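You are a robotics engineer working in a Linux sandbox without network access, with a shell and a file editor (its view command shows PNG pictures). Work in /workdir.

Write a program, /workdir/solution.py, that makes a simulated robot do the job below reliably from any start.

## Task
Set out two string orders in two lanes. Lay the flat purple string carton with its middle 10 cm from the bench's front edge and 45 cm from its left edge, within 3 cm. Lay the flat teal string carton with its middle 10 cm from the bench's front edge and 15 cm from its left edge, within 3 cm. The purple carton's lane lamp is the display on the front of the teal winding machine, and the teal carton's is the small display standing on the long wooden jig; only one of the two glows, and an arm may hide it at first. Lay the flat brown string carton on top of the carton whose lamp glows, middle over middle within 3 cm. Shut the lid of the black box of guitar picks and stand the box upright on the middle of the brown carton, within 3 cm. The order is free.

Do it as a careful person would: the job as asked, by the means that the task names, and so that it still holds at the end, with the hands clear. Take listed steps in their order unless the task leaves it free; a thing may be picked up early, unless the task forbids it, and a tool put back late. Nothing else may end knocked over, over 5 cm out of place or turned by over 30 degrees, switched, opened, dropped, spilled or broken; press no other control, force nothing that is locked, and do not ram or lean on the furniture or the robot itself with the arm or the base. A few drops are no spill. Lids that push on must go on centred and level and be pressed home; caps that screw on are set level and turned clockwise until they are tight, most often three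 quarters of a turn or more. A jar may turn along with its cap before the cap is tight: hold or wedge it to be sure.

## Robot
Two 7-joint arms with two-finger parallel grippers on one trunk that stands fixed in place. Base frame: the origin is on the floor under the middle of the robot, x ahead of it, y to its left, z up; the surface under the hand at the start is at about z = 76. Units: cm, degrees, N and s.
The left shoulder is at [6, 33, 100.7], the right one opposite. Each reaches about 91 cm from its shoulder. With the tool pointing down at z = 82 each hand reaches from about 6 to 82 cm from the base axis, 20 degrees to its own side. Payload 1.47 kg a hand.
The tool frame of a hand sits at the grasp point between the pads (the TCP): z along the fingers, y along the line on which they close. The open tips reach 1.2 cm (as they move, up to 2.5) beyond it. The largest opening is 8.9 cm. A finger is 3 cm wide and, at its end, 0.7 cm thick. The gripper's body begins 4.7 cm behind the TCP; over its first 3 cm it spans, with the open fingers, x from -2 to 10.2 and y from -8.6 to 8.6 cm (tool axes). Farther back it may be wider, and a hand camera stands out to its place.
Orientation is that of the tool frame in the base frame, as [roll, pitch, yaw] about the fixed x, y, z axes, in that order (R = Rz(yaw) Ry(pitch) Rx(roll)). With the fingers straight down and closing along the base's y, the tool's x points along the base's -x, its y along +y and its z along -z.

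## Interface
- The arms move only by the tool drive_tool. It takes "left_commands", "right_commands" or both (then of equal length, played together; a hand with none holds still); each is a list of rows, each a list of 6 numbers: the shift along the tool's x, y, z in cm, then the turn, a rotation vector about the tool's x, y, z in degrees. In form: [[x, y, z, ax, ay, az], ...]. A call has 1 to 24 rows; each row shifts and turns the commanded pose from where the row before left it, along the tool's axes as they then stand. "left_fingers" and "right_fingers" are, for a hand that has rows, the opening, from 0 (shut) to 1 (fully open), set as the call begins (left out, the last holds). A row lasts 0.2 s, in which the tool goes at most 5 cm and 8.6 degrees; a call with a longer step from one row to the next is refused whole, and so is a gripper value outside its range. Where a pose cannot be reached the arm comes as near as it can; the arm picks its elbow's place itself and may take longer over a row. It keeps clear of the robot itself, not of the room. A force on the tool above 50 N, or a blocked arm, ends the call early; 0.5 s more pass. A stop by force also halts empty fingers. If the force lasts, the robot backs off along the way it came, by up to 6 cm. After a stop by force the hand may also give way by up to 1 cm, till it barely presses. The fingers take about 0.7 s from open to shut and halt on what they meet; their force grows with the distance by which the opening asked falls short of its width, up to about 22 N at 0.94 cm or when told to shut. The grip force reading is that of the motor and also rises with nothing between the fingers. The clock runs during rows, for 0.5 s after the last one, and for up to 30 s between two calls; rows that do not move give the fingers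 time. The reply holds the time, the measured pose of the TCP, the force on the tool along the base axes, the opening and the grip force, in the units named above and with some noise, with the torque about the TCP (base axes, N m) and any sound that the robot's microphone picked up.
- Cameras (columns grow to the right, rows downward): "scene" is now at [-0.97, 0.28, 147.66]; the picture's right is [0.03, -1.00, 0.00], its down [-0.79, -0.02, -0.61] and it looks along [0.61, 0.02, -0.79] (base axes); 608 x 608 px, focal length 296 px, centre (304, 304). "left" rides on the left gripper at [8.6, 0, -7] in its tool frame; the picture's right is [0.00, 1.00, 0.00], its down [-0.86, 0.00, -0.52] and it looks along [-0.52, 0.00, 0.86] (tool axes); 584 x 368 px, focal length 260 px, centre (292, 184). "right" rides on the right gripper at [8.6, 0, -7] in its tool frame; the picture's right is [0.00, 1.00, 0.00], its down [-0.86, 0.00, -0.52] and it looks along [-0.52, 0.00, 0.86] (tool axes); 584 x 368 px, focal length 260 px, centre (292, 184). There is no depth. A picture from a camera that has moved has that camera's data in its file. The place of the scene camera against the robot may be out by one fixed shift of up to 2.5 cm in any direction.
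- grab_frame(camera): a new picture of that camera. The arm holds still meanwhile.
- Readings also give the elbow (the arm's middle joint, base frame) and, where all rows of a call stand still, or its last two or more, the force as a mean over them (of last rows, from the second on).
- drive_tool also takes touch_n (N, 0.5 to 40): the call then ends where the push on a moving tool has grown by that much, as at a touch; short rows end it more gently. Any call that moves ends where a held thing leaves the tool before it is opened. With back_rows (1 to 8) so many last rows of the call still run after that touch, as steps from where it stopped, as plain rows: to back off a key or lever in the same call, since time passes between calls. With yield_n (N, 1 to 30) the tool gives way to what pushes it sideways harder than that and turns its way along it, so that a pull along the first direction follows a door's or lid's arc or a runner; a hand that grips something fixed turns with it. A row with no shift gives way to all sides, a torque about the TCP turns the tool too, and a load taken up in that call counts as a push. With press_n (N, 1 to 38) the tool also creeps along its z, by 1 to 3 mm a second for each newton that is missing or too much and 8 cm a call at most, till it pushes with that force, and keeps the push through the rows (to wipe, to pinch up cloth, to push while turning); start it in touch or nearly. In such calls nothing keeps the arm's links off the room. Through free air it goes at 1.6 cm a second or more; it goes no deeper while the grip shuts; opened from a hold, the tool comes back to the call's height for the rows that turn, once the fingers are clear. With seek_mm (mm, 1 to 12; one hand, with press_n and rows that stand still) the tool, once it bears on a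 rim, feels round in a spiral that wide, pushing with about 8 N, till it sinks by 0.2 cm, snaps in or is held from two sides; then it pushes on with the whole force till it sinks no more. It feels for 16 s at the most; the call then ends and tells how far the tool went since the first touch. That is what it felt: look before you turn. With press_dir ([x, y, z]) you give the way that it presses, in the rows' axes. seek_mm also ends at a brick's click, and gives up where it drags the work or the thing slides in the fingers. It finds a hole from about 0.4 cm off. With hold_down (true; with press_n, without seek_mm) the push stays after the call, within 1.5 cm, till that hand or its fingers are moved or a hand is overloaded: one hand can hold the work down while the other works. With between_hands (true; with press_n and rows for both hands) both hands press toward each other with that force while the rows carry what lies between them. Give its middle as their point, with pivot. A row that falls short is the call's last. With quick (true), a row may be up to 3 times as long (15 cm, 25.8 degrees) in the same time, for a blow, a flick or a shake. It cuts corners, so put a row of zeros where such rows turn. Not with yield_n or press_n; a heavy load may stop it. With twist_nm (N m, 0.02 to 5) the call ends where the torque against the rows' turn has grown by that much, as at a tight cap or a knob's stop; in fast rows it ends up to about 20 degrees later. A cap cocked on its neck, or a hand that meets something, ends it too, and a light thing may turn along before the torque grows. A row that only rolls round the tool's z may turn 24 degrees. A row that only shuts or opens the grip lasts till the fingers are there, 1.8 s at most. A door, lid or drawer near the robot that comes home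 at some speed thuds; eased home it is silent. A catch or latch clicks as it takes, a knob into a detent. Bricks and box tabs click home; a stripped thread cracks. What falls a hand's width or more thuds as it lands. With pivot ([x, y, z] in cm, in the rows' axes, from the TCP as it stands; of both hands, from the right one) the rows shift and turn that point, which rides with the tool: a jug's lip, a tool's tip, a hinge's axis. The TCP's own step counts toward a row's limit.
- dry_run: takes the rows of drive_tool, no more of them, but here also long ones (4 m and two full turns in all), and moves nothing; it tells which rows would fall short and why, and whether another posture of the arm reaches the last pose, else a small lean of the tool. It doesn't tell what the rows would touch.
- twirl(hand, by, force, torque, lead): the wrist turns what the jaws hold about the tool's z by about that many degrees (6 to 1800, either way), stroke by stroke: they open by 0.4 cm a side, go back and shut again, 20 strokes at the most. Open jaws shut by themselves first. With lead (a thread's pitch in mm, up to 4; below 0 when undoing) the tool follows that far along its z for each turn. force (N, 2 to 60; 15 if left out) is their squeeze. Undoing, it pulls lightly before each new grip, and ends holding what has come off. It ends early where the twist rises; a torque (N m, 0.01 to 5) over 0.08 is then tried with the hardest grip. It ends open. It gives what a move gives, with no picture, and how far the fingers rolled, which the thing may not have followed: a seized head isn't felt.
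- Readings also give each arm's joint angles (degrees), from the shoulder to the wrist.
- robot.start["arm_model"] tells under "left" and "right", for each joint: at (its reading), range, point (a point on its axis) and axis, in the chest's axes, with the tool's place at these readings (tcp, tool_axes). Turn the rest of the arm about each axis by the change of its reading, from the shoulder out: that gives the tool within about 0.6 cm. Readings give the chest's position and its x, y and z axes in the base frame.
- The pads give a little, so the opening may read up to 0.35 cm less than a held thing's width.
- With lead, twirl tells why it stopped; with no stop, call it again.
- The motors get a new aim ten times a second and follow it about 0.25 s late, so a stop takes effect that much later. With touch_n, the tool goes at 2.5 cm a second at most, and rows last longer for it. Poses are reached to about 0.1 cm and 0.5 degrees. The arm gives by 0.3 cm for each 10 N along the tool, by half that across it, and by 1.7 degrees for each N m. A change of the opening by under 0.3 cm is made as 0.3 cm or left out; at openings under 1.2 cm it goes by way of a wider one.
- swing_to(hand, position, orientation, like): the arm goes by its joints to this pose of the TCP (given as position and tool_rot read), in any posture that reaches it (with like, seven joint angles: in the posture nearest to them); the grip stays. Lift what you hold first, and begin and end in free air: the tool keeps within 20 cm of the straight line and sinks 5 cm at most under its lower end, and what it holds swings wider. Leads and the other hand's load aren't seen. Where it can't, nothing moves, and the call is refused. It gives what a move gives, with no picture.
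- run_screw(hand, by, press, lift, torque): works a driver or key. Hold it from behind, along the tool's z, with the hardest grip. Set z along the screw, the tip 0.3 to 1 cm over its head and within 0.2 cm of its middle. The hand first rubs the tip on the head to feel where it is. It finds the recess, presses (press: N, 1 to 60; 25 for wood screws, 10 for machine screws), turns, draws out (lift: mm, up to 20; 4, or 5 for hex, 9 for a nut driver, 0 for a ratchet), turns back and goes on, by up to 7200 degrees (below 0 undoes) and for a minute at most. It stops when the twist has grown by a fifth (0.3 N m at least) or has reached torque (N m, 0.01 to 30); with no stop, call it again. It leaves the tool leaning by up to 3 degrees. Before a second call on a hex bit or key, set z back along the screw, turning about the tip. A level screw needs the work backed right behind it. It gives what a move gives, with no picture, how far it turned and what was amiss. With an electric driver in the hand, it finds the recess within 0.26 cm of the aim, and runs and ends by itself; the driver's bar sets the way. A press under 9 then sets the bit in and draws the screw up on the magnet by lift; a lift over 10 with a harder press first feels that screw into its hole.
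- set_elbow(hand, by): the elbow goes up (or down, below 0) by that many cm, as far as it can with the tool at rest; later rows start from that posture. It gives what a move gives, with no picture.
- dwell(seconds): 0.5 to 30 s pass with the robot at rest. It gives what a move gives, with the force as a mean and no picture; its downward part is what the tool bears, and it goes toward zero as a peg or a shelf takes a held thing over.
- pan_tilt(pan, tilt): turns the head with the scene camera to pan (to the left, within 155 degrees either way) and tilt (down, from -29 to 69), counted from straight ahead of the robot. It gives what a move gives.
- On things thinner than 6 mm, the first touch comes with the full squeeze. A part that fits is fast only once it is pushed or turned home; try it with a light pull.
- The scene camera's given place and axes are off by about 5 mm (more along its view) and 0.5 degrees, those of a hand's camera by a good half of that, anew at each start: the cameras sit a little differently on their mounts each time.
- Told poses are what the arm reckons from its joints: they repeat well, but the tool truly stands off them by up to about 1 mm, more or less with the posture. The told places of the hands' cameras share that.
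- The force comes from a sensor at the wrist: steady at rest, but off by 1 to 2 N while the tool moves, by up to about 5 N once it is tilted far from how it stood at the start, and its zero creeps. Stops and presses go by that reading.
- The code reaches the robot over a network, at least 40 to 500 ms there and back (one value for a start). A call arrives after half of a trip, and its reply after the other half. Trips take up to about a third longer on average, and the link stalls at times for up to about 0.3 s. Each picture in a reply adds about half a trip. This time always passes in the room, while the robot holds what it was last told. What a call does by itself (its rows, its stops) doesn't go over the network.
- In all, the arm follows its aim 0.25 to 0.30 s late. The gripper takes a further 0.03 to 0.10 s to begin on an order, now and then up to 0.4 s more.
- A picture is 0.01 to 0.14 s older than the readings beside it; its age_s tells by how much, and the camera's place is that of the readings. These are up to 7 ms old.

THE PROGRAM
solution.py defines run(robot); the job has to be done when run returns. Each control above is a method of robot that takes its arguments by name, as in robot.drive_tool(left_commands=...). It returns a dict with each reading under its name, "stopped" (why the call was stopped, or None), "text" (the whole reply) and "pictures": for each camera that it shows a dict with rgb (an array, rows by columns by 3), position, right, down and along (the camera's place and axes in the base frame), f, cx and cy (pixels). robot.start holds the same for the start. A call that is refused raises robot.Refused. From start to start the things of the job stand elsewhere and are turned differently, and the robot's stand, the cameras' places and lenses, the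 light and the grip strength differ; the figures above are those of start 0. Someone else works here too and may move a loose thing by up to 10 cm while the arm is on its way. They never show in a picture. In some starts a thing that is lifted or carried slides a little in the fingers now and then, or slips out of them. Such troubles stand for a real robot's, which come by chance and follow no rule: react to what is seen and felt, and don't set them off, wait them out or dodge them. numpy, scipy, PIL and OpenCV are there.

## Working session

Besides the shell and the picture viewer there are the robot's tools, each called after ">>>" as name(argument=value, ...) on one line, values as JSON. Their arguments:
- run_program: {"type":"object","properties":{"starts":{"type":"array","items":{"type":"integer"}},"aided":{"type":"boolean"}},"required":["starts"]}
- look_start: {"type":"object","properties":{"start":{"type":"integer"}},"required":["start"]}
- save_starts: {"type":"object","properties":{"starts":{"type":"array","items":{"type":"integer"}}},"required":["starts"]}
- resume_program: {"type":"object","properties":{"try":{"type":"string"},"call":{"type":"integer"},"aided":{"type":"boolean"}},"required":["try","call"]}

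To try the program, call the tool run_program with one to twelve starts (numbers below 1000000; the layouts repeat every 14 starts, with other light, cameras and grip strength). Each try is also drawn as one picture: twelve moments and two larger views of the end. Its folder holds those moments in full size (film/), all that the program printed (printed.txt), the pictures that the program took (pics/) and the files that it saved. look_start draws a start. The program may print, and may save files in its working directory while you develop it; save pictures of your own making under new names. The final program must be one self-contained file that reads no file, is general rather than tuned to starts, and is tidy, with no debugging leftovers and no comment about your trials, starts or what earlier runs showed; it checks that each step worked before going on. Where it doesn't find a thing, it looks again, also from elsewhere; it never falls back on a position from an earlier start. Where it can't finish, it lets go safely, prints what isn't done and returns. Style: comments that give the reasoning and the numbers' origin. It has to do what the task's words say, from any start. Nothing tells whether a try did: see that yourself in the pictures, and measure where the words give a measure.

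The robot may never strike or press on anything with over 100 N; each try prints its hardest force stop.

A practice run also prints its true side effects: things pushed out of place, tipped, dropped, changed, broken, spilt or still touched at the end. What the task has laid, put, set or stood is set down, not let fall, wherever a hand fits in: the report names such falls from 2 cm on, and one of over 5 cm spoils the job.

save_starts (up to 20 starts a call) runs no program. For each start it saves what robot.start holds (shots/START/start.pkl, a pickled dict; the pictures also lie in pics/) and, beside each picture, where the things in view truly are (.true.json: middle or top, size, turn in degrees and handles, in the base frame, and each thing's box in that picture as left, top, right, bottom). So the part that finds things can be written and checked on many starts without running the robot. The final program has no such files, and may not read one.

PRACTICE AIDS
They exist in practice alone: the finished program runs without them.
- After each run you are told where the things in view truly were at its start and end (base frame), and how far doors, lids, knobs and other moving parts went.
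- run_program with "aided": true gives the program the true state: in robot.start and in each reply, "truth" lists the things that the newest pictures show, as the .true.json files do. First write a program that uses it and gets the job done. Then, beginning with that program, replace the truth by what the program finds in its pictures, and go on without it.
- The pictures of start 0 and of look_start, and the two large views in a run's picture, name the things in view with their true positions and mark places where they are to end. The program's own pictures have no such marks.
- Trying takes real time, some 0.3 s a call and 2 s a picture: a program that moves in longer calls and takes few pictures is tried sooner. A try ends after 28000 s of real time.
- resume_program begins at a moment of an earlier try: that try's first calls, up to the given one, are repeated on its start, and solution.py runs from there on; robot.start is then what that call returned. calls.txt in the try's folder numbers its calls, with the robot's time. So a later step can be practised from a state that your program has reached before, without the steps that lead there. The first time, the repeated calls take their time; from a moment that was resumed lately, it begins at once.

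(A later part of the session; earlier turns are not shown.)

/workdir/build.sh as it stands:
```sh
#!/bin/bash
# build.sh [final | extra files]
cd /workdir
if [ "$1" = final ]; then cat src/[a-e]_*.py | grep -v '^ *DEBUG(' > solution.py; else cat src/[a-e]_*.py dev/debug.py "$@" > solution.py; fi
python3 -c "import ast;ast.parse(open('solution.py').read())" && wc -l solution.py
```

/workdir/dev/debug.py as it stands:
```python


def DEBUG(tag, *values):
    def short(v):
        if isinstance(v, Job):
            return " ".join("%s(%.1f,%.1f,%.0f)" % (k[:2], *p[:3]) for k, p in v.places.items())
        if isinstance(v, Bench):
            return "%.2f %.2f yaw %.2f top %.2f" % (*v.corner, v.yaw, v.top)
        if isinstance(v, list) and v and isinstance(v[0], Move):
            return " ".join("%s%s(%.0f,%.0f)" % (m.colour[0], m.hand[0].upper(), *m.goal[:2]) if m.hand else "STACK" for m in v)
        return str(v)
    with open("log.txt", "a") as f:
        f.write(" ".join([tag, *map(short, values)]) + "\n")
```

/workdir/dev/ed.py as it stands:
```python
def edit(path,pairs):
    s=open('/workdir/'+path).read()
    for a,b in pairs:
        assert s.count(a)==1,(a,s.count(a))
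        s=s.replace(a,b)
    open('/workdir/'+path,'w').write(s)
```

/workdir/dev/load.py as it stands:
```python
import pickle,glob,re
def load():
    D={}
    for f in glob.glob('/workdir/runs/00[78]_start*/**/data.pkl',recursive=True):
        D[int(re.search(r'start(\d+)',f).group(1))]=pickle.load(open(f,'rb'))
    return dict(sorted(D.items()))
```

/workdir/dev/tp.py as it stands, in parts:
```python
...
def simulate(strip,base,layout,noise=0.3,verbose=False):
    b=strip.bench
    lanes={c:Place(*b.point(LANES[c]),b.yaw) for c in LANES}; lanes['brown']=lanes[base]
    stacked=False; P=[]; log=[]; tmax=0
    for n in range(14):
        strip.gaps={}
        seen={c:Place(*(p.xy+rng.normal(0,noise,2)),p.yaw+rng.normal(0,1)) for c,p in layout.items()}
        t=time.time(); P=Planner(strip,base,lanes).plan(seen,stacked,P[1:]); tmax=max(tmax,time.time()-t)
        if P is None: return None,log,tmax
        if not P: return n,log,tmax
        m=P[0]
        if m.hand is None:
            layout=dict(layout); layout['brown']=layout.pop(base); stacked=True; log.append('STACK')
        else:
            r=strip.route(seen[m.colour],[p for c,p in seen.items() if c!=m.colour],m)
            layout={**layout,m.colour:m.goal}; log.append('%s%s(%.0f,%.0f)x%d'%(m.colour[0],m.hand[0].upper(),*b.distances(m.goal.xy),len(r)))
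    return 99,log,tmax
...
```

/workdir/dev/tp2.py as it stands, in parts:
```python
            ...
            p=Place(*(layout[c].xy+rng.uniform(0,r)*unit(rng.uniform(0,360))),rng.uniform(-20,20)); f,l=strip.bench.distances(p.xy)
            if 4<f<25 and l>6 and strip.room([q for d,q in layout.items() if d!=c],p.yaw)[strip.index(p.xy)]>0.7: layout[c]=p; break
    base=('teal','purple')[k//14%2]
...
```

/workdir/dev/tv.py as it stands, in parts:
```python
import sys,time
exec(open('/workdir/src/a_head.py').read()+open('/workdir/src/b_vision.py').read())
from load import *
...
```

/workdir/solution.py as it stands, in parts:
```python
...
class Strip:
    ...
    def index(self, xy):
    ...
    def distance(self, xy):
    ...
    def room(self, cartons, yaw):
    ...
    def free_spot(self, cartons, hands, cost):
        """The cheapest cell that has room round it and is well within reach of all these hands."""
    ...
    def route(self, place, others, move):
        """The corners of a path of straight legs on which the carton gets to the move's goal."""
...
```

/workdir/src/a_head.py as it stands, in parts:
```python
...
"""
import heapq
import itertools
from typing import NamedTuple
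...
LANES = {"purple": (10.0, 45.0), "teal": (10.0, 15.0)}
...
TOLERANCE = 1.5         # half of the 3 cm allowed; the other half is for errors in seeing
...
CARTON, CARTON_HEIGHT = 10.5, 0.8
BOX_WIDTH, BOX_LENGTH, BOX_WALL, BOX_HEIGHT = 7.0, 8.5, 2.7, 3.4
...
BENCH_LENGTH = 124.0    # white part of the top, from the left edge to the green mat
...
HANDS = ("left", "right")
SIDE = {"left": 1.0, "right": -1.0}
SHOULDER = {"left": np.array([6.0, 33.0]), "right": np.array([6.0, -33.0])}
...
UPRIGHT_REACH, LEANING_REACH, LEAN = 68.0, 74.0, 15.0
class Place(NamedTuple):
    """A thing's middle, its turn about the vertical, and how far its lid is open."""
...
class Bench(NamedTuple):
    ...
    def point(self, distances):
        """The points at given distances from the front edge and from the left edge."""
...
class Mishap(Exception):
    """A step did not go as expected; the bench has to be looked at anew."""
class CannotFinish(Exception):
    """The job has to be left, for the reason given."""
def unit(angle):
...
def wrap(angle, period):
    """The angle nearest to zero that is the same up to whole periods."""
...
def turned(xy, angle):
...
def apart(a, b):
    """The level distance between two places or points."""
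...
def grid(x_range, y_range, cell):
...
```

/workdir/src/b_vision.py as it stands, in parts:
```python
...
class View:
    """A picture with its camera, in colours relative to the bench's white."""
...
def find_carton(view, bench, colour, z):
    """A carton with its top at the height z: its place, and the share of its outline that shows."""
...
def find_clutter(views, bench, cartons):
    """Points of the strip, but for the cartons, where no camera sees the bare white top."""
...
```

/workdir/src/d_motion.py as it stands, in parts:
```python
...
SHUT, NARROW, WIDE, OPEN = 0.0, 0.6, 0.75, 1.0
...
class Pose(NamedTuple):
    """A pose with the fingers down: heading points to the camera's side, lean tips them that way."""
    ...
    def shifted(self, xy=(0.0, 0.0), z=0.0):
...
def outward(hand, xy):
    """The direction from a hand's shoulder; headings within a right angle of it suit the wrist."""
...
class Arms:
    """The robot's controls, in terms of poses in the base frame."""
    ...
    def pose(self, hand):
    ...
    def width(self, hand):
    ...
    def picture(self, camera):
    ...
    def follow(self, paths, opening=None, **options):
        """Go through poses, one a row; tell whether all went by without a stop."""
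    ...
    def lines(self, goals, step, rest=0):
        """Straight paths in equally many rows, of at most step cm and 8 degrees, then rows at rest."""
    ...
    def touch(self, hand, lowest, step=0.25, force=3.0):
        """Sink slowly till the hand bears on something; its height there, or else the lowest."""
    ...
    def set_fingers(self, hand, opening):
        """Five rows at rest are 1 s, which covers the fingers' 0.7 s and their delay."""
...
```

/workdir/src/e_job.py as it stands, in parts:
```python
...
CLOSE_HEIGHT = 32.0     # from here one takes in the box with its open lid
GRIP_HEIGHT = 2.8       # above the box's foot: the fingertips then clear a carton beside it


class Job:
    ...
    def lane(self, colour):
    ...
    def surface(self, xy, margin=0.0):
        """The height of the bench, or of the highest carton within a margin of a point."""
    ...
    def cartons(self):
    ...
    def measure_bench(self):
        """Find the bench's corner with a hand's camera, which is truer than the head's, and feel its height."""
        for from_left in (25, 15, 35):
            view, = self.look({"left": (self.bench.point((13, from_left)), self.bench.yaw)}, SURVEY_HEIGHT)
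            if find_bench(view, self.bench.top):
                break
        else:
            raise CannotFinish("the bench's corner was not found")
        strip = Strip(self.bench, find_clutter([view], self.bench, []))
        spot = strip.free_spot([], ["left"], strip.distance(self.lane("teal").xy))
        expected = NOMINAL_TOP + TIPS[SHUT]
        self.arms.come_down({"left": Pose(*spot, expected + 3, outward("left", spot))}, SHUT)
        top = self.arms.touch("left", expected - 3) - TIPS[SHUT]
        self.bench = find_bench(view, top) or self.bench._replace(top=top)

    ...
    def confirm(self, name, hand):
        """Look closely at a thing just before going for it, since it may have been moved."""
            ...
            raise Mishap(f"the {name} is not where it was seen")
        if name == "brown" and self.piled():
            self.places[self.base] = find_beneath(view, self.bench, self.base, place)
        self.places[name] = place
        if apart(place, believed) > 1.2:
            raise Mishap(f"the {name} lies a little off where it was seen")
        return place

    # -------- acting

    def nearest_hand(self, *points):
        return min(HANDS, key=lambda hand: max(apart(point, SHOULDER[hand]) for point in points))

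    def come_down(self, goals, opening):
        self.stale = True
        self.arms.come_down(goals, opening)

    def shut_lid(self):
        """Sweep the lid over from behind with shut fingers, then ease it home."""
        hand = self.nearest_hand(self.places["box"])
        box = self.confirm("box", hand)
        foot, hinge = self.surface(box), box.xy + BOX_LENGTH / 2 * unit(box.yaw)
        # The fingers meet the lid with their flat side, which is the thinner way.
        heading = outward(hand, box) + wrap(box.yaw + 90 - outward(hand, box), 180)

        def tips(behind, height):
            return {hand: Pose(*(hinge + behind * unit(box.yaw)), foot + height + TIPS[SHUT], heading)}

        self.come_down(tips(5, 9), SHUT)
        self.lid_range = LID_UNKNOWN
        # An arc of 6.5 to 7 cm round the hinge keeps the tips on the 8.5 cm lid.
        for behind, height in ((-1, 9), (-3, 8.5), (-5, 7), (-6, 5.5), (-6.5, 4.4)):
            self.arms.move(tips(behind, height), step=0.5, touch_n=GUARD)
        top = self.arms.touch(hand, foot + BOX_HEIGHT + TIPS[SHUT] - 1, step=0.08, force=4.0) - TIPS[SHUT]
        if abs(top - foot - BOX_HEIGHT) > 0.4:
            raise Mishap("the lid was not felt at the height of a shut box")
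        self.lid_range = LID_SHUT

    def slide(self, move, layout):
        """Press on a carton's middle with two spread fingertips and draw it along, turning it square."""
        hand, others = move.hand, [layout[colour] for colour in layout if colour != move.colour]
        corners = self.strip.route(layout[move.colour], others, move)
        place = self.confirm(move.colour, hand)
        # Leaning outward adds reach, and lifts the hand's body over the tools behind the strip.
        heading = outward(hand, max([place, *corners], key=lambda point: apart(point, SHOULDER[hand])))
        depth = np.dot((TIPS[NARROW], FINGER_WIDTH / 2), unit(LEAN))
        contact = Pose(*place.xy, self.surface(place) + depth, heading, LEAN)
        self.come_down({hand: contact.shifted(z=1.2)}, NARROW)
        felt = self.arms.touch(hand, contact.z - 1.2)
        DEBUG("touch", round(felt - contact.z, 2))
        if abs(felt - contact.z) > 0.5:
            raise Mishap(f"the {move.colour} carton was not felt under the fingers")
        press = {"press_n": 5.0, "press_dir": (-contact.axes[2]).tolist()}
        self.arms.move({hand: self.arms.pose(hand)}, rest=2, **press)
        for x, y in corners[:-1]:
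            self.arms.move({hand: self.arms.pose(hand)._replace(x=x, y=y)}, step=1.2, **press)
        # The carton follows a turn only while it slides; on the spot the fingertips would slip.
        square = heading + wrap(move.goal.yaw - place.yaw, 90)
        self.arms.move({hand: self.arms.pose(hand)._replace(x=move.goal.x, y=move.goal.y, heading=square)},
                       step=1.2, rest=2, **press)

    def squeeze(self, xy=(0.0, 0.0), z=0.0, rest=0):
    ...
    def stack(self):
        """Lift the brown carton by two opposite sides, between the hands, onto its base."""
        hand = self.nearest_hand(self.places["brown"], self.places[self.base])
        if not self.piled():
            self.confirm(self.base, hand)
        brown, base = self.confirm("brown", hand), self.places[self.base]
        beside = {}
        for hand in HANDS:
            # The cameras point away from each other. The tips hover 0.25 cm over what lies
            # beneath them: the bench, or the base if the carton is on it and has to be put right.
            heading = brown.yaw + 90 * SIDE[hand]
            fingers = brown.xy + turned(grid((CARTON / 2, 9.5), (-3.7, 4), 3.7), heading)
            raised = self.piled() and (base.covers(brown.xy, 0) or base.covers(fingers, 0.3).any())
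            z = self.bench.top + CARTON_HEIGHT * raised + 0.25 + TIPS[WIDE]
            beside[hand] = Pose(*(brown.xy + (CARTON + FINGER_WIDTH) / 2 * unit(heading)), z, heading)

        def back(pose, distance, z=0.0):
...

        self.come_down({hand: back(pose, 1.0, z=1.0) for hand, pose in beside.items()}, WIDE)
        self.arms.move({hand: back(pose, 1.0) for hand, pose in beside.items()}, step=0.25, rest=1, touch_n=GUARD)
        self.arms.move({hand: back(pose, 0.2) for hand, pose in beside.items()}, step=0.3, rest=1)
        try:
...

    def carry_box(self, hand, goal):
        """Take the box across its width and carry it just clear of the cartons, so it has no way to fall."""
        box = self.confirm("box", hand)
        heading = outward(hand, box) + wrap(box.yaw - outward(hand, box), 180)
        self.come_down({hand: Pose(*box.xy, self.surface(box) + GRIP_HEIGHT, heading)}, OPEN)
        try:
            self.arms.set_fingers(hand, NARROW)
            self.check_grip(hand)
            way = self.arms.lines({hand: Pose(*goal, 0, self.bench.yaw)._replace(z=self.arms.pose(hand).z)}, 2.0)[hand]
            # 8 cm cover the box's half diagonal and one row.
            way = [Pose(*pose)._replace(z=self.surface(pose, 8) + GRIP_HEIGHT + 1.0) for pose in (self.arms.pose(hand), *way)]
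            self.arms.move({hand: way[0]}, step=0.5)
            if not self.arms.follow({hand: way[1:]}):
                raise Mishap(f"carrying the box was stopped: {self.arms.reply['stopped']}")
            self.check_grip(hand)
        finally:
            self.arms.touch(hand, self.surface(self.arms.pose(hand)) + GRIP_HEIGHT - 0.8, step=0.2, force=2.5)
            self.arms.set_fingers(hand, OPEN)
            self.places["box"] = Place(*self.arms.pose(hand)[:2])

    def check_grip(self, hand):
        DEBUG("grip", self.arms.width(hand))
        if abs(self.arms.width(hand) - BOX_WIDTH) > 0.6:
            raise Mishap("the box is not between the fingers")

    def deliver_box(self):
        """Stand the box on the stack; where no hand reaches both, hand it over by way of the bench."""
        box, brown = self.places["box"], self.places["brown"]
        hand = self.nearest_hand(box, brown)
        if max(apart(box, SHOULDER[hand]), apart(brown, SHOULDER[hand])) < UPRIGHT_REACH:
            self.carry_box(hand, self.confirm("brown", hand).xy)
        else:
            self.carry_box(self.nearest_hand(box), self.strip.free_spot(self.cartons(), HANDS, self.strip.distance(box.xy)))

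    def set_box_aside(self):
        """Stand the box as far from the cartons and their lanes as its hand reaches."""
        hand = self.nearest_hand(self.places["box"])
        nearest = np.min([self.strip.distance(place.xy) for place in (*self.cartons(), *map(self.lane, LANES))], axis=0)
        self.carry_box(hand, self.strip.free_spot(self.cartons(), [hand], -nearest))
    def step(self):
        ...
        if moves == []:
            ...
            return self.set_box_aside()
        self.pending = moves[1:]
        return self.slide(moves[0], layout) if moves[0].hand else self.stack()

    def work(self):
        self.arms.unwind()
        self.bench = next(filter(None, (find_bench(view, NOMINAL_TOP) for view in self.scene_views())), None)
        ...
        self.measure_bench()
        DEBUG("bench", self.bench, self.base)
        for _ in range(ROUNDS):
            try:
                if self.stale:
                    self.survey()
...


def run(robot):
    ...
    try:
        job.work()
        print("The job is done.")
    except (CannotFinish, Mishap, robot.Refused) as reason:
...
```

```bash
cd /workdir && cat > src/c_plan.py <<'E'
# ---------------------------------------------------------------- planning

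CLEARANCE = 1.6         # kept round a sliding carton; the survey errs by up to 1 cm
PLANNING_MARGIN = 0.7   # extra for later moves, since each look places things a little differently
FINGER_ROOM = 4.5       # taken up on either side of the brown carton by the hands that lift it


class Move(NamedTuple):
    """Slide a carton straight to a goal with a hand; with no hand, lift the brown one onto its base."""
    colour: str
    hand: str = None
    goal: Place = None


def nearest_hand(*points):
    """The hand that has the least far to reach for all these points, and how far that is."""
    reach = {hand: max(apart(point, SHOULDER[hand]) for point in points) for hand in HANDS}
    return min(reach.items(), key=lambda item: item[1])


class Strip:
    """The free room on the front of the bench."""

    def __init__(self, bench, clutter):
        self.bench, self.clutter, self.trees = bench, clutter, {}

    def gap(self, points, yaw, obstacle):
        """From cartons at points, turned by yaw, to another carton or (None) to the clutter."""
        if obstacle is None:
            if yaw not in self.trees:
                self.trees[yaw] = cKDTree(turned(self.clutter, -yaw))
            return self.trees[yaw].query(turned(points, -yaw), p=np.inf)[0] - CARTON / 2
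        # Two squares are apart if they are so along an axis of either.
        along = [np.abs(turned(points - obstacle.xy, -axis)).max(axis=-1) for axis in (yaw, obstacle.yaw)]
        return np.maximum(*along) - CARTON / 2 * (1 + np.abs(unit(yaw - obstacle.yaw)).sum())

    def free_spots(self, cartons, hands):
        """Points that have a carton's room round them and are well within reach of all these hands."""
        points = self.bench.point(grid((7, 22), (10, BENCH_LENGTH - 10), 1.0)).reshape(-1, 2)
        good = [self.gap(points, self.bench.yaw, obstacle) > CLEARANCE for obstacle in (None, *cartons)]
        good += [apart(points.T, SHOULDER[hand]) < UPRIGHT_REACH - 2 for hand in hands]
        if not np.all(good, axis=0).any():
            raise CannotFinish("the bench has no free spot within reach")
        return points[np.all(good, axis=0)]


class Planner:
    """Finds a short sequence of moves that stacks the brown carton and fills the lanes.

    Both hands reach only the middle of the bench, so the stack is built there and then
    slid to its lane. A layout maps colours to places; a carton that lies under the brown
    one is left out of it, since the two slide as one.
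    """

    def __init__(self, strip, base, lanes):
        self.strip, self.base, self.lanes, self.yaw = strip, base, lanes, strip.bench.yaw
        # Two rows of spots, far enough apart for a carton in one to pass those in the other.
        spots = [Place(*strip.bench.point((from_front, from_left)), self.yaw)
                 for from_front in (7.5, 21) for from_left in range(9, 90, 3)]
        self.goals = list(dict.fromkeys([*lanes.values(), *spots]))
        # The search asks the same questions over and over.
        self.passes, self.staged, self.blocks = map(functools.cache, (self.passes, self.staged, self.blocks))

    def passes(self, place, obstacle, margin):
        """For each goal, whether a carton gets there past an obstacle while it is turned square."""
        ways = np.linspace(place.xy, np.array(self.goals)[:, :2], 40)
        gaps = np.min([self.strip.gap(ways, yaw, obstacle) for yaw in {place.yaw, self.yaw}], axis=0)
        # A carton that lies closer to begin with may keep that gap until it is past.
        leaving = (apart(ways.T, place).T < CARTON + 2) & (gaps > gaps[0] - 0.2)
        clear = gaps > CLEARANCE + margin
        return (clear | leaving).all(axis=0) & clear[-1]

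    def staged(self, place, margin):
        """Whether a carton lies about square to the bench, with each side in reach of its hand."""
        side = (CARTON + FINGER_ROOM) / 2 * unit(self.yaw + 90)
        return abs(wrap(place.yaw - self.yaw, 90)) < 9 - 3 * margin and all(
            apart(place.xy + SIDE[hand] * side, SHOULDER[hand]) < UPRIGHT_REACH - margin for hand in HANDS)

    def blocks(self, obstacle, brown, base, margin):
        """Whether an obstacle is in the way of the lifting hands; the base is only so at the start."""
        start = brown.xy + np.outer((-FINGER_ROOM, 0, FINGER_ROOM), unit(brown.yaw + 90))
        way = start if obstacle == base else np.linspace(start, start + base.xy - brown.xy, 10)
        return self.strip.gap(way, brown.yaw, obstacle).min() < 0.3 + margin

    def hindrances(self, layout, margin):
        """How many things at least have to be moved before the brown carton can be stacked."""
        brown, base = layout["brown"], layout.get(self.base, layout["brown"])
        return (sum(not self.staged(place, margin) for place in {brown, base})
                or any(self.blocks(obstacle, brown, base, margin)
                       for obstacle in (*layout.values(), None) if obstacle != brown))

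    def missing(self, layout, stacked):
        """An estimate of the cost that is still to come."""
        ways = [apart(place, self.lanes[colour]) for colour, place in layout.items()
                if colour != "brown" or self.base not in layout]
        cost = sum(self.cost(way) for way in ways if way > TOLERANCE)
        return cost if stacked else cost + self.cost(15) * (1 + self.hindrances(layout, PLANNING_MARGIN))

    @staticmethod
    def cost(way):
        """A metre of way counts like a further move."""
        return 1 + way / 100

    def moves(self, layout, stacked, margin):
        """Each possible move, with the layout after it and whether the stack then stands."""
        if not stacked and not self.hindrances(layout, margin):
            after = dict(layout)
            after["brown"] = after.pop(self.base, layout["brown"])
            yield Move("brown"), after, True
        for colour, place in layout.items():
            obstacles = [None] + [layout[other] for other in layout if other != colour]
            free = np.all([self.passes(place, obstacle, margin) for obstacle in obstacles], axis=0)
            for goal in itertools.compress(self.goals, free):
                hand, reach = nearest_hand(place, goal)
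                # A carton needs 5 cm of way to be turned square; in its lane it need not be.
                if reach < LEANING_REACH - margin and apart(place, goal) > (TOLERANCE if goal == self.lanes[colour] else 5):
                    yield Move(colour, hand, goal), {**layout, colour: goal}, stacked

    def plan(self, layout, stacked, pending):
        """The pending moves if the next can be made; else new ones by best-first search, or None."""
        if pending and any(move == pending[0] for move, _, _ in self.moves(layout, stacked, 0.0)):
            return pending
        order, done = itertools.count(), set()
        queue = [(0.0, next(order), 0.0, [], layout, stacked)]
        while queue and len(done) < 3000:
            _, _, cost, moves, layout, stacked = heapq.heappop(queue)
            if (tuple(layout.values()), stacked) in done:
                continue
            done.add((tuple(layout.values()), stacked))
            if not self.missing(layout, stacked):
                return moves
            for move, after, stands in self.moves(layout, stacked, PLANNING_MARGIN if moves else 0.0):
                total = cost + self.cost(apart(layout[move.colour], after[move.colour]))
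                # Overrating what is to come by a fifth spares most of the search and costs little.
                heapq.heappush(queue, (total + 1.2 * self.missing(after, stands), next(order), total,
                                       moves + [move], after, stands))
        return None


E
cd dev && python3 - <<'E'
from ed import edit
edit('src/a_head.py',[("import heapq\n","import functools\nimport heapq\n")])
edit('dev/tp.py',[("        strip.gaps={}\n","        strip.trees={}\n"),("            r=strip.route(seen[m.colour],[p for c,p in seen.items() if c!=m.colour],m)\n",""),("(%.0f,%.0f)x%d'","(%.0f,%.0f)'"),(",len(r)))","))"),("stacked=True; log","stacked=True; P=[]; log")])
edit('dev/tp2.py',[("strip.room([q for d,q in layout.items() if d!=c],p.yaw)[strip.index(p.xy)]>0.7","min(strip.gap(p.xy,p.yaw,q) for q in [None]+[q for d,q in layout.items() if d!=c])>0.5"),("n>7","n>8")])
E
python3 --version; timeout 500 python3 tp.py
```

```text
Python 3.13.15
14 teal 5 tL(8,24) pR(8,63) STACK pR(10,45) bL(10,15) 0.3s
14 purple 4 tL(10,15) pR(8,63) STACK bR(10,45) 0.1s
15 teal 6 bL(8,48) tL(10,15) tL(8,30) STACK pR(10,45) bL(10,15) 0.3s
15 purple 5 pR(8,57) bL(21,51) STACK tL(10,15) bL(10,45) 0.1s
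16 teal 5 tL(7,21) bR(8,45) STACK pR(10,45) bL(10,15) 0.2s
16 purple 4 tL(10,15) pR(7,66) STACK bR(10,45) 0.1s
17 teal 5 bL(7,48) tL(8,30) STACK pR(10,45) bL(10,15) 0.2s
17 purple 5 pR(7,57) bL(21,51) tL(10,15) STACK bL(10,45) 0.1s
18 teal 4 tL(7,21) STACK pR(10,45) bL(10,15) 0.1s
18 purple 3 tL(10,15) STACK bR(10,45) 0.1s
19 teal 5 tL(7,30) bL(21,51) STACK pL(10,45) bL(10,15) 0.1s
19 purple 4 bL(21,51) tL(10,15) STACK bL(10,45) 0.1s
20 teal 5 tL(8,30) pR(8,60) STACK bL(10,15) pL(10,45) 0.3s
20 purple 4 bL(8,42) tL(10,15) STACK bR(10,45) 0.1s
21 teal 4 tL(8,21) STACK pR(10,45) bL(10,15) 0.1s
21 purple 3 tL(10,15) STACK bR(10,45) 0.1s
22 teal 4 tL(8,24) STACK pR(10,45) bL(10,15) 0.1s
22 purple 3 STACK bR(10,45) tL(10,15) 0.1s
23 teal 6 pR(21,66) bL(8,51) tL(8,33) STACK bL(10,15) pR(10,45) 0.5s
23 purple 5 pR(8,54) bL(21,54) STACK tL(10,15) bL(10,45) 0.1s
24 teal 5 bL(21,45) tL(7,36) STACK bL(10,15) pL(10,45) 0.3s
24 purple 4 pR(7,66) tL(10,15) STACK bL(10,45) 0.1s
25 teal 4 tL(8,21) STACK pR(10,45) bL(10,15) 0.1s
25 purple 3 pR(10,45) STACK tL(10,15) 0.1s
26 teal 5 tL(8,21) bL(21,42) STACK pR(10,45) bL(10,15) 0.2s
26 purple 5 tL(10,15) bR(8,48) pR(21,54) STACK bR(10,45) 0.1s
27 teal 5 bL(8,48) tL(8,30) STACK pR(10,45) bL(10,15) 0.2s
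27 purple 3 tL(10,15) STACK bR(10,45) 0.1s
```

```bash
cd /workdir/dev && (timeout 500 python3 tp2.py 280) && python3 - <<'E'
from ed import edit
edit('src/e_job.py',[
("GRIP_HEIGHT = 2.8       # above the box's foot: the fingertips then clear a carton beside it\n",
 "GRIP_HEIGHT = 2.3       # the fingertips are then 0.4 cm above the box's foot\n"),
("""        strip = Strip(self.bench, find_clutter([view], self.bench, []))
        spot = strip.free_spot([], ["left"], strip.distance(self.lane("teal").xy))
""","""        spots = Strip(self.bench, find_clutter([view], self.bench, [])).free_spots([], ["left"])
        spot = spots[apart(spots.T, self.lane("teal")).argmin()]
"""),
("""    def nearest_hand(self, *points):
        return min(HANDS, key=lambda hand: max(apart(point, SHOULDER[hand]) for point in points))

""",""),
("""        hand = self.nearest_hand(self.places["box"])
        box = self.confirm""","""        hand, _ = nearest_hand(self.places["box"])
        box = self.confirm"""),
("    def slide(self, move, layout):","    def slide(self, colour, hand, goal):"),
("""        hand, others = move.hand, [layout[colour] for colour in layout if colour != move.colour]
        corners = self.strip.route(layout[move.colour], others, move)
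        place = self.confirm(move.colour, hand)
""","""        place = self.confirm(colour, hand)
"""),
("max([place, *corners], key","max(place, goal, key"),
("the {move.colour} carton was","the {colour} carton was"),
("""        for x, y in corners[:-1]:
            self.arms.move({hand: self.arms.pose(hand)._replace(x=x, y=y)}, step=1.2, **press)
""",""),
("""        square = heading + wrap(move.goal.yaw - place.yaw, 90)
        self.arms.move({hand: self.arms.pose(hand)._replace(x=move.goal.x, y=move.goal.y, heading=square)},
                       step=1.2, rest=2, **press)
""","""        end = self.arms.pose(hand)._replace(x=goal.x, y=goal.y, heading=heading + wrap(goal.yaw - place.yaw, 90))
        self.arms.move({hand: end}, step=1.2, rest=2, **press)
"""),
("""        hand = self.nearest_hand(self.places["brown"], self.places[self.base])""","""        hand, _ = nearest_hand(self.places["brown"], self.places[self.base])"""),
("""        hand = self.nearest_hand(box, brown)
        if max(apart(box, SHOULDER[hand]), apart(brown, SHOULDER[hand])) < UPRIGHT_REACH:
            self.carry_box(hand, self.confirm("brown", hand).xy)
        else:
            self.carry_box(self.nearest_hand(box), self.strip.free_spot(self.cartons(), HANDS, self.strip.distance(box.xy)))
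""","""        hand, reach = nearest_hand(box, brown)
        if reach < UPRIGHT_REACH:
            self.carry_box(hand, self.confirm("brown", hand).xy)
        else:
            spots = self.strip.free_spots(self.cartons(), HANDS)
            self.carry_box(nearest_hand(box)[0], spots[apart(spots.T, box).argmin()])
"""),
("""        hand = self.nearest_hand(self.places["box"])
        nearest = np.min([self.strip.distance(place.xy) for place in (*self.cartons(), *map(self.lane, LANES))], axis=0)
        self.carry_box(hand, self.strip.free_spot(self.cartons(), [hand], -nearest))
""","""        hand, _ = nearest_hand(self.places["box"])
        spots = self.strip.free_spots(self.cartons(), [hand])
        room = np.min([apart(spots.T, place) for place in (*self.cartons(), *map(self.lane, LANES))], axis=0)
        self.carry_box(hand, spots[room.argmax()])
"""),
("""        self.pending = moves[1:]
        return self.slide(moves[0], layout) if moves[0].hand else self.stack()

    def work(self):
""","""        if moves[0].hand is None:
            self.pending = []   # what follows depends on how the stack turns out
            return self.stack()
        self.pending = moves[1:]
        return self.slide(*moves[0])

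    def prepare(self):
"""),
("""        DEBUG("bench", self.bench, self.base)
""","""        DEBUG("bench", self.bench, self.base)

    def work(self):
"""),
("        job.work()\n","        job.prepare()\n        job.work()\n"),
])
s=open('/workdir/src/e_job.py').read()
a=s.index('    def carry_box'); b=s.index('    def deliver_box')
s=s[:a]+'''    def carry_box(self, hand, goal):
        """Take the box across its width, carry it to a point and set it down by touch."""
        box = self.confirm("box", hand)
        heading = outward(hand, box) + wrap(box.yaw - outward(hand, box), 180)
        # A low grip leaves the most room to slide, but the tips must clear a carton beside the box.
        grip = Pose(*box.xy, self.surface(box, 5.5) + GRIP_HEIGHT, heading)
        over_foot = grip.z - self.surface(box)

        def aloft(pose):
            """1.5 cm over the bare bench. Near cartons 4.2 cm: the box then clears the stack even
            if it slides down the whole 2.6 cm that the pads hold, yet would not fall far."""
            return Pose(*pose)._replace(z=self.bench.top + over_foot + (1.5, 4.2)[self.surface(pose, 9) > self.bench.top])

        self.come_down({hand: grip}, OPEN)
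        try:
            self.arms.set_fingers(hand, NARROW)
            self.check_grip(hand)
            self.arms.move({hand: aloft(grip)}, step=0.6)
            way = self.arms.lines({hand: Pose(*goal, self.arms.pose(hand).z, self.bench.yaw)}, step=2.0)[hand]
            self.arms.follow({hand: [aloft(pose) for pose in way]})
            self.check_grip(hand)
        finally:
            if self.holds_box(hand):
                felt = self.arms.touch(hand, self.surface(self.arms.pose(hand)) + over_foot - 0.5, step=0.2, force=2.5)
                DEBUG("set down", round(felt - over_foot - self.surface(self.arms.pose(hand)), 2))
            self.arms.set_fingers(hand, OPEN)
            self.places["box"] = Place(*self.arms.pose(hand)[:2])

    def holds_box(self, hand):
        """The pads give by up to 0.35 cm; empty, the fingers close to 5.3 cm."""
        return abs(self.arms.width(hand) - BOX_WIDTH) < 0.6

    def check_grip(self, hand):
        DEBUG("grip", self.arms.width(hand), self.arms.reply["stopped"])
        if self.arms.reply["stopped"] or not self.holds_box(hand):
            raise Mishap("the box is not firmly between the fingers")

'''+s[b:]
open('/workdir/src/e_job.py','w').write(s)
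E
cat > t1.py <<'E'


def run(robot):
    a = Arms(robot); hand = 'left'
    def see(t):
        r = robot.grab_frame(camera='scene')
        print(t, np.round(a.pose(hand), 1), [(x['centre'], x['yaw'], x.get('tilt')) for x in r['truth'] if x['name'] == 'string pack' and x['centre'][1] < 5])
        r = robot.grab_frame(camera='left')
        print('    ', [(x['centre'], x['yaw'], x.get('tilt')) for x in r['truth'] if x['name'] == 'string pack' and x['centre'][1] < 5])
    a.reply = robot.dwell(seconds=0.5)
    see('start')
    for z in (92, 88, 85, 82, 80.5):
        a.move({hand: Pose(45.5, -8.3, z, -46, 15)}, opening=0.6, rest=2); see(z)
    print(a.touch(hand, 78)); see('touch')
E
../build.sh dev/t1.py
```

```text
[(3, 11), (4, 59), (5, 167), (6, 42), (7, 1)] 1.0135753154754639
1024 solution.py
```

>>> resume_program(try="runs/012_start19", call=87, aided=true)

```text
start 19: the program ran to its end; ended at 180 s after 21 calls; force stops 0; side effects: string pack is still touched; picture: runs/014_start19/film.png
truly, at the start (base frame, cm): string pack middle [56.9, 24.4, 76.4], turned -95.0 degrees; workbench top [79.6, -7.5, 76.0], turned -90.0 degrees; string pack middle [62.0, 12.0, 76.4], turned -90.0 degrees; string pack middle [45.7, -8.4, 76.4], turned 87.0 degrees; pick box lid middle [56.4, -49.3, 82.9], turned to 100.1 degrees (shut 0.0, open 110.0); pick box middle [57.4, -44.0, 77.3], turned 170.0 degrees; guitar pick middle [55.9, -45.3, 76.5], turned -88.0 degrees; guitar pick middle [58.9, -42.6, 76.5], turned -158.0 degrees; jig tuning key middle [70.8, 11.2, 77.5], turned to 0.0 degrees (shut 0.0, open 360.0); felt dauber middle [72.5, -32.5, 78.0], turned -38.0 degrees; wax tin middle [75.0, -22.0, 77.0], turned -90.0 degrees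; sanding block middle [75.5, -3.0, 77.4], turned -127.0 degrees; polishing pad middle [76.5, -43.5, 77.3]; jack test block middle [72.5, -54.5, 77.1], turned -118.0 degrees; sanding stick middle [74.2, -12.2, 76.6], turned -12.0 degrees
truly, at the end (base frame, cm): string pack middle [49.3, 25.4, 76.4], turned -90.0 degrees; workbench top [79.6, -7.5, 76.0], turned -90.0 degrees; string pack middle [49.3, 26.1, 77.2], turned -90.0 degrees; string pack middle [49.3, -13.2, 76.4], turned 84.0 degrees; pick box lid middle [57.4, -44.0, 79.1], turned to -0.0 degrees (shut 0.0, open 110.0); pick box middle [57.4, -44.0, 77.3], turned 170.0 degrees; sanding stick middle [74.2, -12.2, 76.6], turned -12.0 degrees; sanding block middle [75.5, -3.0, 77.4], turned -127.0 degrees; wax tin middle [75.0, -22.0, 77.0], turned -90.0 degrees; felt dauber middle [72.5, -32.5, 78.0], turned -38.0 degrees; fretboard sample middle [83.0, -13.0, 77.0], turned -90.0 degrees; pickup bobbin middle [86.7, 1.0, 76.8], turned -126.0 degrees; pickup bobbin middle [85.5, 11.0, 76.8], turned -68.0 degrees
truly, parts that move: pick box lid turns from 0 (shut) to 110 (open) degrees: 100.1 at the start, -0 to 100.1 on the way, -0 at the end; jig tuning key turns from 0 (shut) to 360 (open) degrees: 0 at the start, 0 to 0 on the way, 0 at the end; tester switch turns from -11 (shut) to 11 (open) degrees: -11 at the start, -11 to -11 on the way, -11 at the end; reset button slides from 0 (shut) to 3 (open) mm: -0 at the start, -0 to -0 on the way, -0 at the end; speed dial turns from 0 (shut) to 120 (open) degrees: 0 at the start, 0 to 0 on the way, 0 at the end; winder switch turns from -11 (shut) to 11 (open) degrees: -11 at the start, -11 to -11 on the way, -11 at the end
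start [43.1 27.7 99.  -8.1 14.8] [([45.7, -8.4, 76.4], 87.0, 0)]
     [([45.7, -8.4, 76.4], 87.0, 0)]
92 [ 45.4  -8.3  92.  -46.1  15.2] [([45.7, -8.4, 76.4], 87.0, 0)]
     [([45.7, -8.4, 76.4], 87.0, 0)]
88 [ 45.5  -8.3  88.  -46.   14.9] [([45.7, -8.4, 76.4], 87.0, 0)]
     [([45.7, -8.4, 76.4], 87.0, 0)]
85 [ 45.5  -8.3  85.  -46.   15. ] [([45.7, -8.4, 76.4], 87.0, 0)]
     [([45.7, -8.4, 76.4], 87.0, 0)]
82 [ 45.5  -8.4  82.  -46.   14.9] [([49.2, -13.1, 76.4], 84.0, 0)]
     [([49.2, -13.1, 76.4], 84.0, 0)]
80.5 [ 45.5  -8.3  80.5 -46.   14.9] [([49.2, -13.1, 76.4], 84.0, 0)]
     [([49.2, -13.1, 76.4], 84.0, 0)]
78.86
touch [ 45.5  -8.3  78.9 -46.1  15.3] [([49.3, -13.2, 76.4], 84.0, 0)]
     [([49.3, -13.2, 76.4], 84.0, 0)]
```

```bash
cd /workdir/dev && python3 - <<'E'
from ed import edit
edit('src/e_job.py',[
("""        self.come_down({hand: contact.shifted(z=1.2)}, NARROW)
""","""        self.come_down({hand: contact.shifted(z=1.2)}, NARROW)
        self.check_at_hand(colour, hand)
"""),
("""for hand, pose in beside.items()}, WIDE)
""","""for hand, pose in beside.items()}, WIDE)
        self.check_at_hand("brown", "left")
"""),
("""    # -------- acting
""","""    def check_at_hand(self, colour, hand):
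        \"\"\"A last look past the fingers: held by a corner, a carton could be swung off the bench.\"\"\"
        view = View(self.arms.picture(hand), self.bench.top, from_hand=False)
        place, shown = find_carton(view, self.bench, colour, self.surface(self.places[colour]))
        DEBUG("at hand", colour, np.round(place.xy - self.places[colour].xy, 1), round(shown, 2))
        if shown > 0.25 and apart(place, self.places[colour]) > 2:
            raise Mishap(f"the {colour} carton has moved away from the fingers")

    # -------- acting
"""),
])
E
../build.sh
```

```text
1020 solution.py
```

>>> run_program(starts=[17,19,20,21,24])

```text
start 17: the program ran to its end; ended at 319 s after 132 calls; force stops 0; side effects: none; picture: runs/015_start17/film.png
truly, at the start (base frame, cm): string pack middle [68.2, 21.7, 76.4], turned -5.0 degrees; workbench top [84.6, -12.5, 76.0], turned -90.0 degrees; string pack middle [67.0, 7.0, 76.4], turned -90.0 degrees; string pack middle [70.2, -8.3, 76.4], turned -1.0 degrees; pick box lid middle [49.6, -35.6, 82.9], turned to 100.1 degrees (shut 0.0, open 110.0); pick box middle [51.8, -40.5, 77.3], turned 24.0 degrees; guitar pick middle [52.3, -38.6, 76.5], turned 126.0 degrees; guitar pick middle [51.3, -42.5, 76.5], turned 56.0 degrees; felt dauber middle [77.5, -37.5, 78.0], turned -38.0 degrees
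truly, at the end (base frame, cm): string pack middle [56.3, 34.5, 76.4], turned -1.0 degrees; workbench top [84.6, -12.5, 76.0], turned -90.0 degrees; string pack middle [56.1, 34.9, 77.2], turned -90.0 degrees; string pack middle [55.9, 5.6, 76.4], turned 0.0 degrees; pick box lid middle [55.3, 35.0, 80.7], turned to -0.0 degrees (shut 0.0, open 110.0); pick box middle [55.3, 35.0, 78.9], turned 90.0 degrees
truly, parts that move: pick box lid turns from 0 (shut) to 110 (open) degrees: 100.1 at the start, -0 to 100.1 on the way, -0 at the end; jig tuning key turns from 0 (shut) to 360 (open) degrees: 0 at the start, 0 to 0 on the way, 0 at the end; polisher switch turns from -11 (shut) to 11 (open) degrees: -11 at the start, -11 to -11 on the way, -11 at the end; speed dial turns from 0 (shut) to 120 (open) degrees: 0 at the start, 0 to 0 on the way, 0 at the end; polishing wheel turns from 0 (shut) to 360 (open) degrees: 0 at the start, 0 to 0 on the way, 0 at the end; winder faceplate turns from 0 (shut) to 360 (open) degrees: 0 at the start, 0 to 0 on the way, 0 at the end; press ram slides from 0 (shut) to 27 (open) mm: 0 at the start, 0 to 0 on the way, 0 at the end
Looking again: the box lies a little off where it was seen
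The job is done.

start 19: the program ran to its end; ended at 314 s after 157 calls; force stops 0; side effects: none; picture: runs/015_start19/film.png
truly, at the start (base frame, cm): string pack middle [56.9, 24.4, 76.4], turned -95.0 degrees; workbench top [79.6, -7.5, 76.0], turned -90.0 degrees; string pack middle [62.0, 12.0, 76.4], turned -90.0 degrees; string pack middle [45.7, -8.4, 76.4], turned 87.0 degrees; pick box lid middle [56.4, -49.3, 82.9], turned to 100.1 degrees (shut 0.0, open 110.0); pick box middle [57.4, -44.0, 77.3], turned 170.0 degrees; guitar pick middle [55.9, -45.3, 76.5], turned -88.0 degrees; guitar pick middle [58.9, -42.6, 76.5], turned -158.0 degrees; jig tuning key middle [70.8, 11.2, 77.5], turned to 0.0 degrees (shut 0.0, open 360.0); felt dauber middle [72.5, -32.5, 78.0], turned -38.0 degrees; wax tin middle [75.0, -22.0, 77.0], turned -90.0 degrees; sanding block middle [75.5, -3.0, 77.4], turned -127.0 degrees; polishing pad middle [76.5, -43.5, 77.3]; jack test block middle [72.5, -54.5, 77.1], turned -118.0 degrees; sanding stick middle [74.2, -12.2, 76.6], turned -12.0 degrees
truly, at the end (base frame, cm): string pack middle [51.3, 39.6, 76.4], turned -90.0 degrees; workbench top [79.6, -7.5, 76.0], turned -90.0 degrees; string pack middle [51.1, 40.1, 77.2], turned -89.0 degrees; string pack middle [51.1, 10.3, 76.4], turned 90.0 degrees; pick box lid middle [51.2, 40.3, 80.7], turned to -0.0 degrees (shut 0.0, open 110.0); pick box middle [51.2, 40.3, 78.9], turned -90.0 degrees
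truly, parts that move: pick box lid turns from 0 (shut) to 110 (open) degrees: 100.1 at the start, -0 to 100.1 on the way, -0 at the end; jig tuning key turns from 0 (shut) to 360 (open) degrees: 0 at the start, 0 to 0 on the way, 0 at the end; speed dial turns from 0 (shut) to 120 (open) degrees: 0 at the start, 0 to 0 on the way, 0 at the end; winder faceplate turns from 0 (shut) to 360 (open) degrees: 0 at the start, 0 to 0 on the way, 0 at the end
Looking again: the brown carton has moved away from the fingers
The job is done.

start 20: the program ran to its end; ended at 280 s after 130 calls; force stops 0; side effects: none; picture: runs/015_start20/film.png
truly, at the start (base frame, cm): string pack middle [63.1, 29.8, 76.4], turned -88.0 degrees; workbench top [79.6, -7.5, 76.0], turned -90.0 degrees; string pack middle [60.0, 11.9, 76.4], turned 87.0 degrees; string pack middle [60.8, -1.7, 76.4], turned 2.0 degrees; pick box lid middle [59.8, -24.9, 82.9], turned to 100.1 degrees (shut 0.0, open 110.0); pick box middle [55.3, -22.1, 77.3], turned -122.0 degrees; guitar pick middle [55.9, -24.0, 76.5], turned -20.0 degrees; guitar pick middle [54.6, -20.2, 76.5], turned -90.0 degrees; felt dauber middle [72.5, -32.5, 78.0], turned -38.0 degrees; wax tin middle [75.0, -22.0, 77.0], turned -90.0 degrees; polishing pad middle [76.5, -43.5, 77.3]; sanding stick middle [74.2, -12.2, 76.6], turned -12.0 degrees; jack nut middle [72.5, -54.5, 78.0], turned -118.0 degrees; guitar pickup middle [84.5, -36.5, 76.9], turned -121.0 degrees; jack test block middle [72.5, -54.5, 77.1], turned -118.0 degrees; fretboard sample middle [83.0, -13.0, 77.0], turned -90.0 degrees
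truly, at the end (base frame, cm): string pack middle [51.0, 40.4, 76.4], turned -86.0 degrees; workbench top [79.6, -7.5, 76.0], turned -90.0 degrees; string pack middle [51.0, 40.1, 77.2], turned 90.0 degrees; string pack middle [51.0, 10.3, 76.4], turned 0.0 degrees; pick box lid middle [51.2, 39.8, 80.7], turned to -0.0 degrees (shut 0.0, open 110.0); pick box middle [51.2, 39.8, 78.9], turned -90.0 degrees
truly, parts that move: pick box lid turns from 0 (shut) to 110 (open) degrees: 100.1 at the start, -0 to 100.1 on the way, -0 at the end; jig tuning key turns from 0 (shut) to 360 (open) degrees: 0 at the start, 0 to 0 on the way, 0 at the end; speed dial turns from 0 (shut) to 120 (open) degrees: 0 at the start, 0 to 0 on the way, 0 at the end; polishing wheel turns from 0 (shut) to 360 (open) degrees: 0 at the start, 0 to 0 on the way, 0 at the end; winder faceplate turns from 0 (shut) to 360 (open) degrees: 0 at the start, 0 to 0 on the way, 0 at the end
The job is done.

start 21: the program ran to its end; ended at 250 s after 131 calls; force stops 0; side effects: none; picture: runs/015_start21/film.png
truly, at the start (base frame, cm): string pack middle [59.8, 25.4, 76.4], turned 177.0 degrees; workbench top [74.6, -12.5, 76.0], turned -90.0 degrees; string pack middle [43.7, 9.7, 76.4], turned 92.0 degrees; string pack middle [45.4, -10.2, 76.4], turned 179.0 degrees; pick box lid middle [46.6, -38.7, 82.9], turned to 100.1 degrees (shut 0.0, open 110.0); pick box middle [48.2, -43.8, 77.3], turned 17.0 degrees; jig tuning key middle [65.8, 6.2, 77.5], turned to 0.0 degrees (shut 0.0, open 360.0); guitar pick middle [47.5, -45.7, 76.5], turned 49.0 degrees; sanding block middle [70.5, -8.0, 77.4], turned -127.0 degrees
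truly, at the end (base frame, cm): string pack middle [46.3, 34.7, 76.4], turned 180.0 degrees; workbench top [74.6, -12.5, 76.0], turned -90.0 degrees; string pack middle [46.4, 34.7, 77.2], turned 91.0 degrees; string pack middle [46.7, 4.6, 76.4], turned 179.0 degrees; pick box lid middle [46.3, 34.5, 80.7], turned to -0.0 degrees (shut 0.0, open 110.0); pick box middle [46.2, 34.5, 78.9], turned 90.0 degrees
truly, parts that move: pick box lid turns from 0 (shut) to 110 (open) degrees: 100.1 at the start, -0 to 100.1 on the way, -0 at the end; jig tuning key turns from 0 (shut) to 360 (open) degrees: 0 at the start, 0 to 0 on the way, 0 at the end; polisher switch turns from -11 (shut) to 11 (open) degrees: -11 at the start, -11 to -11 on the way, -11 at the end; speed dial turns from 0 (shut) to 120 (open) degrees: 0 at the start, 0 to 0 on the way, 0 at the end; polishing wheel turns from 0 (shut) to 360 (open) degrees: 0 at the start, 0 to 0 on the way, 0 at the end
Looking again: the purple carton has moved away from the fingers
The job is done.

start 24: the program ran to its end; ended at 268 s after 131 calls; force stops 0; side effects: none; picture: runs/015_start24/film.png
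truly, at the start (base frame, cm): string pack middle [48.2, 27.4, 76.4], turned 90.0 degrees; workbench top [79.6, -7.5, 76.0], turned -90.0 degrees; string pack middle [51.4, 7.7, 76.4], turned -2.0 degrees; string pack middle [54.2, -5.5, 76.4], turned -12.0 degrees; pick box lid middle [48.1, -37.5, 82.9], turned to 100.1 degrees (shut 0.0, open 110.0); pick box middle [53.5, -37.7, 77.3], turned 88.0 degrees; guitar pick middle [55.1, -39.0, 76.5], turned 120.0 degrees; jig tuning key middle [70.8, 11.2, 77.5], turned to 0.0 degrees (shut 0.0, open 360.0); sanding block middle [75.5, -3.0, 77.4], turned -127.0 degrees; string jig middle [75.8, 30.0, 79.3], turned -90.0 degrees; felt dauber middle [72.5, -32.5, 78.0], turned -38.0 degrees
truly, at the end (base frame, cm): string pack middle [51.1, 39.9, 76.4], turned 91.0 degrees; workbench top [79.6, -7.5, 76.0], turned -90.0 degrees; string pack middle [51.1, 40.0, 77.2], turned 0.0 degrees; string pack middle [51.2, 10.0, 76.4], turned 0.0 degrees; pick box lid middle [50.9, 40.1, 80.7], turned to -0.0 degrees (shut 0.0, open 110.0); pick box middle [50.8, 40.1, 78.9], turned 90.0 degrees
truly, parts that move: pick box lid turns from 0 (shut) to 110 (open) degrees: 100.1 at the start, -0 to 100.1 on the way, -0 at the end; jig tuning key turns from 0 (shut) to 360 (open) degrees: 0 at the start, 0 to 0 on the way, 0 at the end; polisher switch turns from -11 (shut) to 11 (open) degrees: -11 at the start, -11 to -11 on the way, -11 at the end; speed dial turns from 0 (shut) to 120 (open) degrees: 0 at the start, 0 to 0 on the way, 0 at the end; winder faceplate turns from 0 (shut) to 360 (open) degrees: 0 at the start, 0 to 0 on the way, 0 at the end
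The job is done.
```

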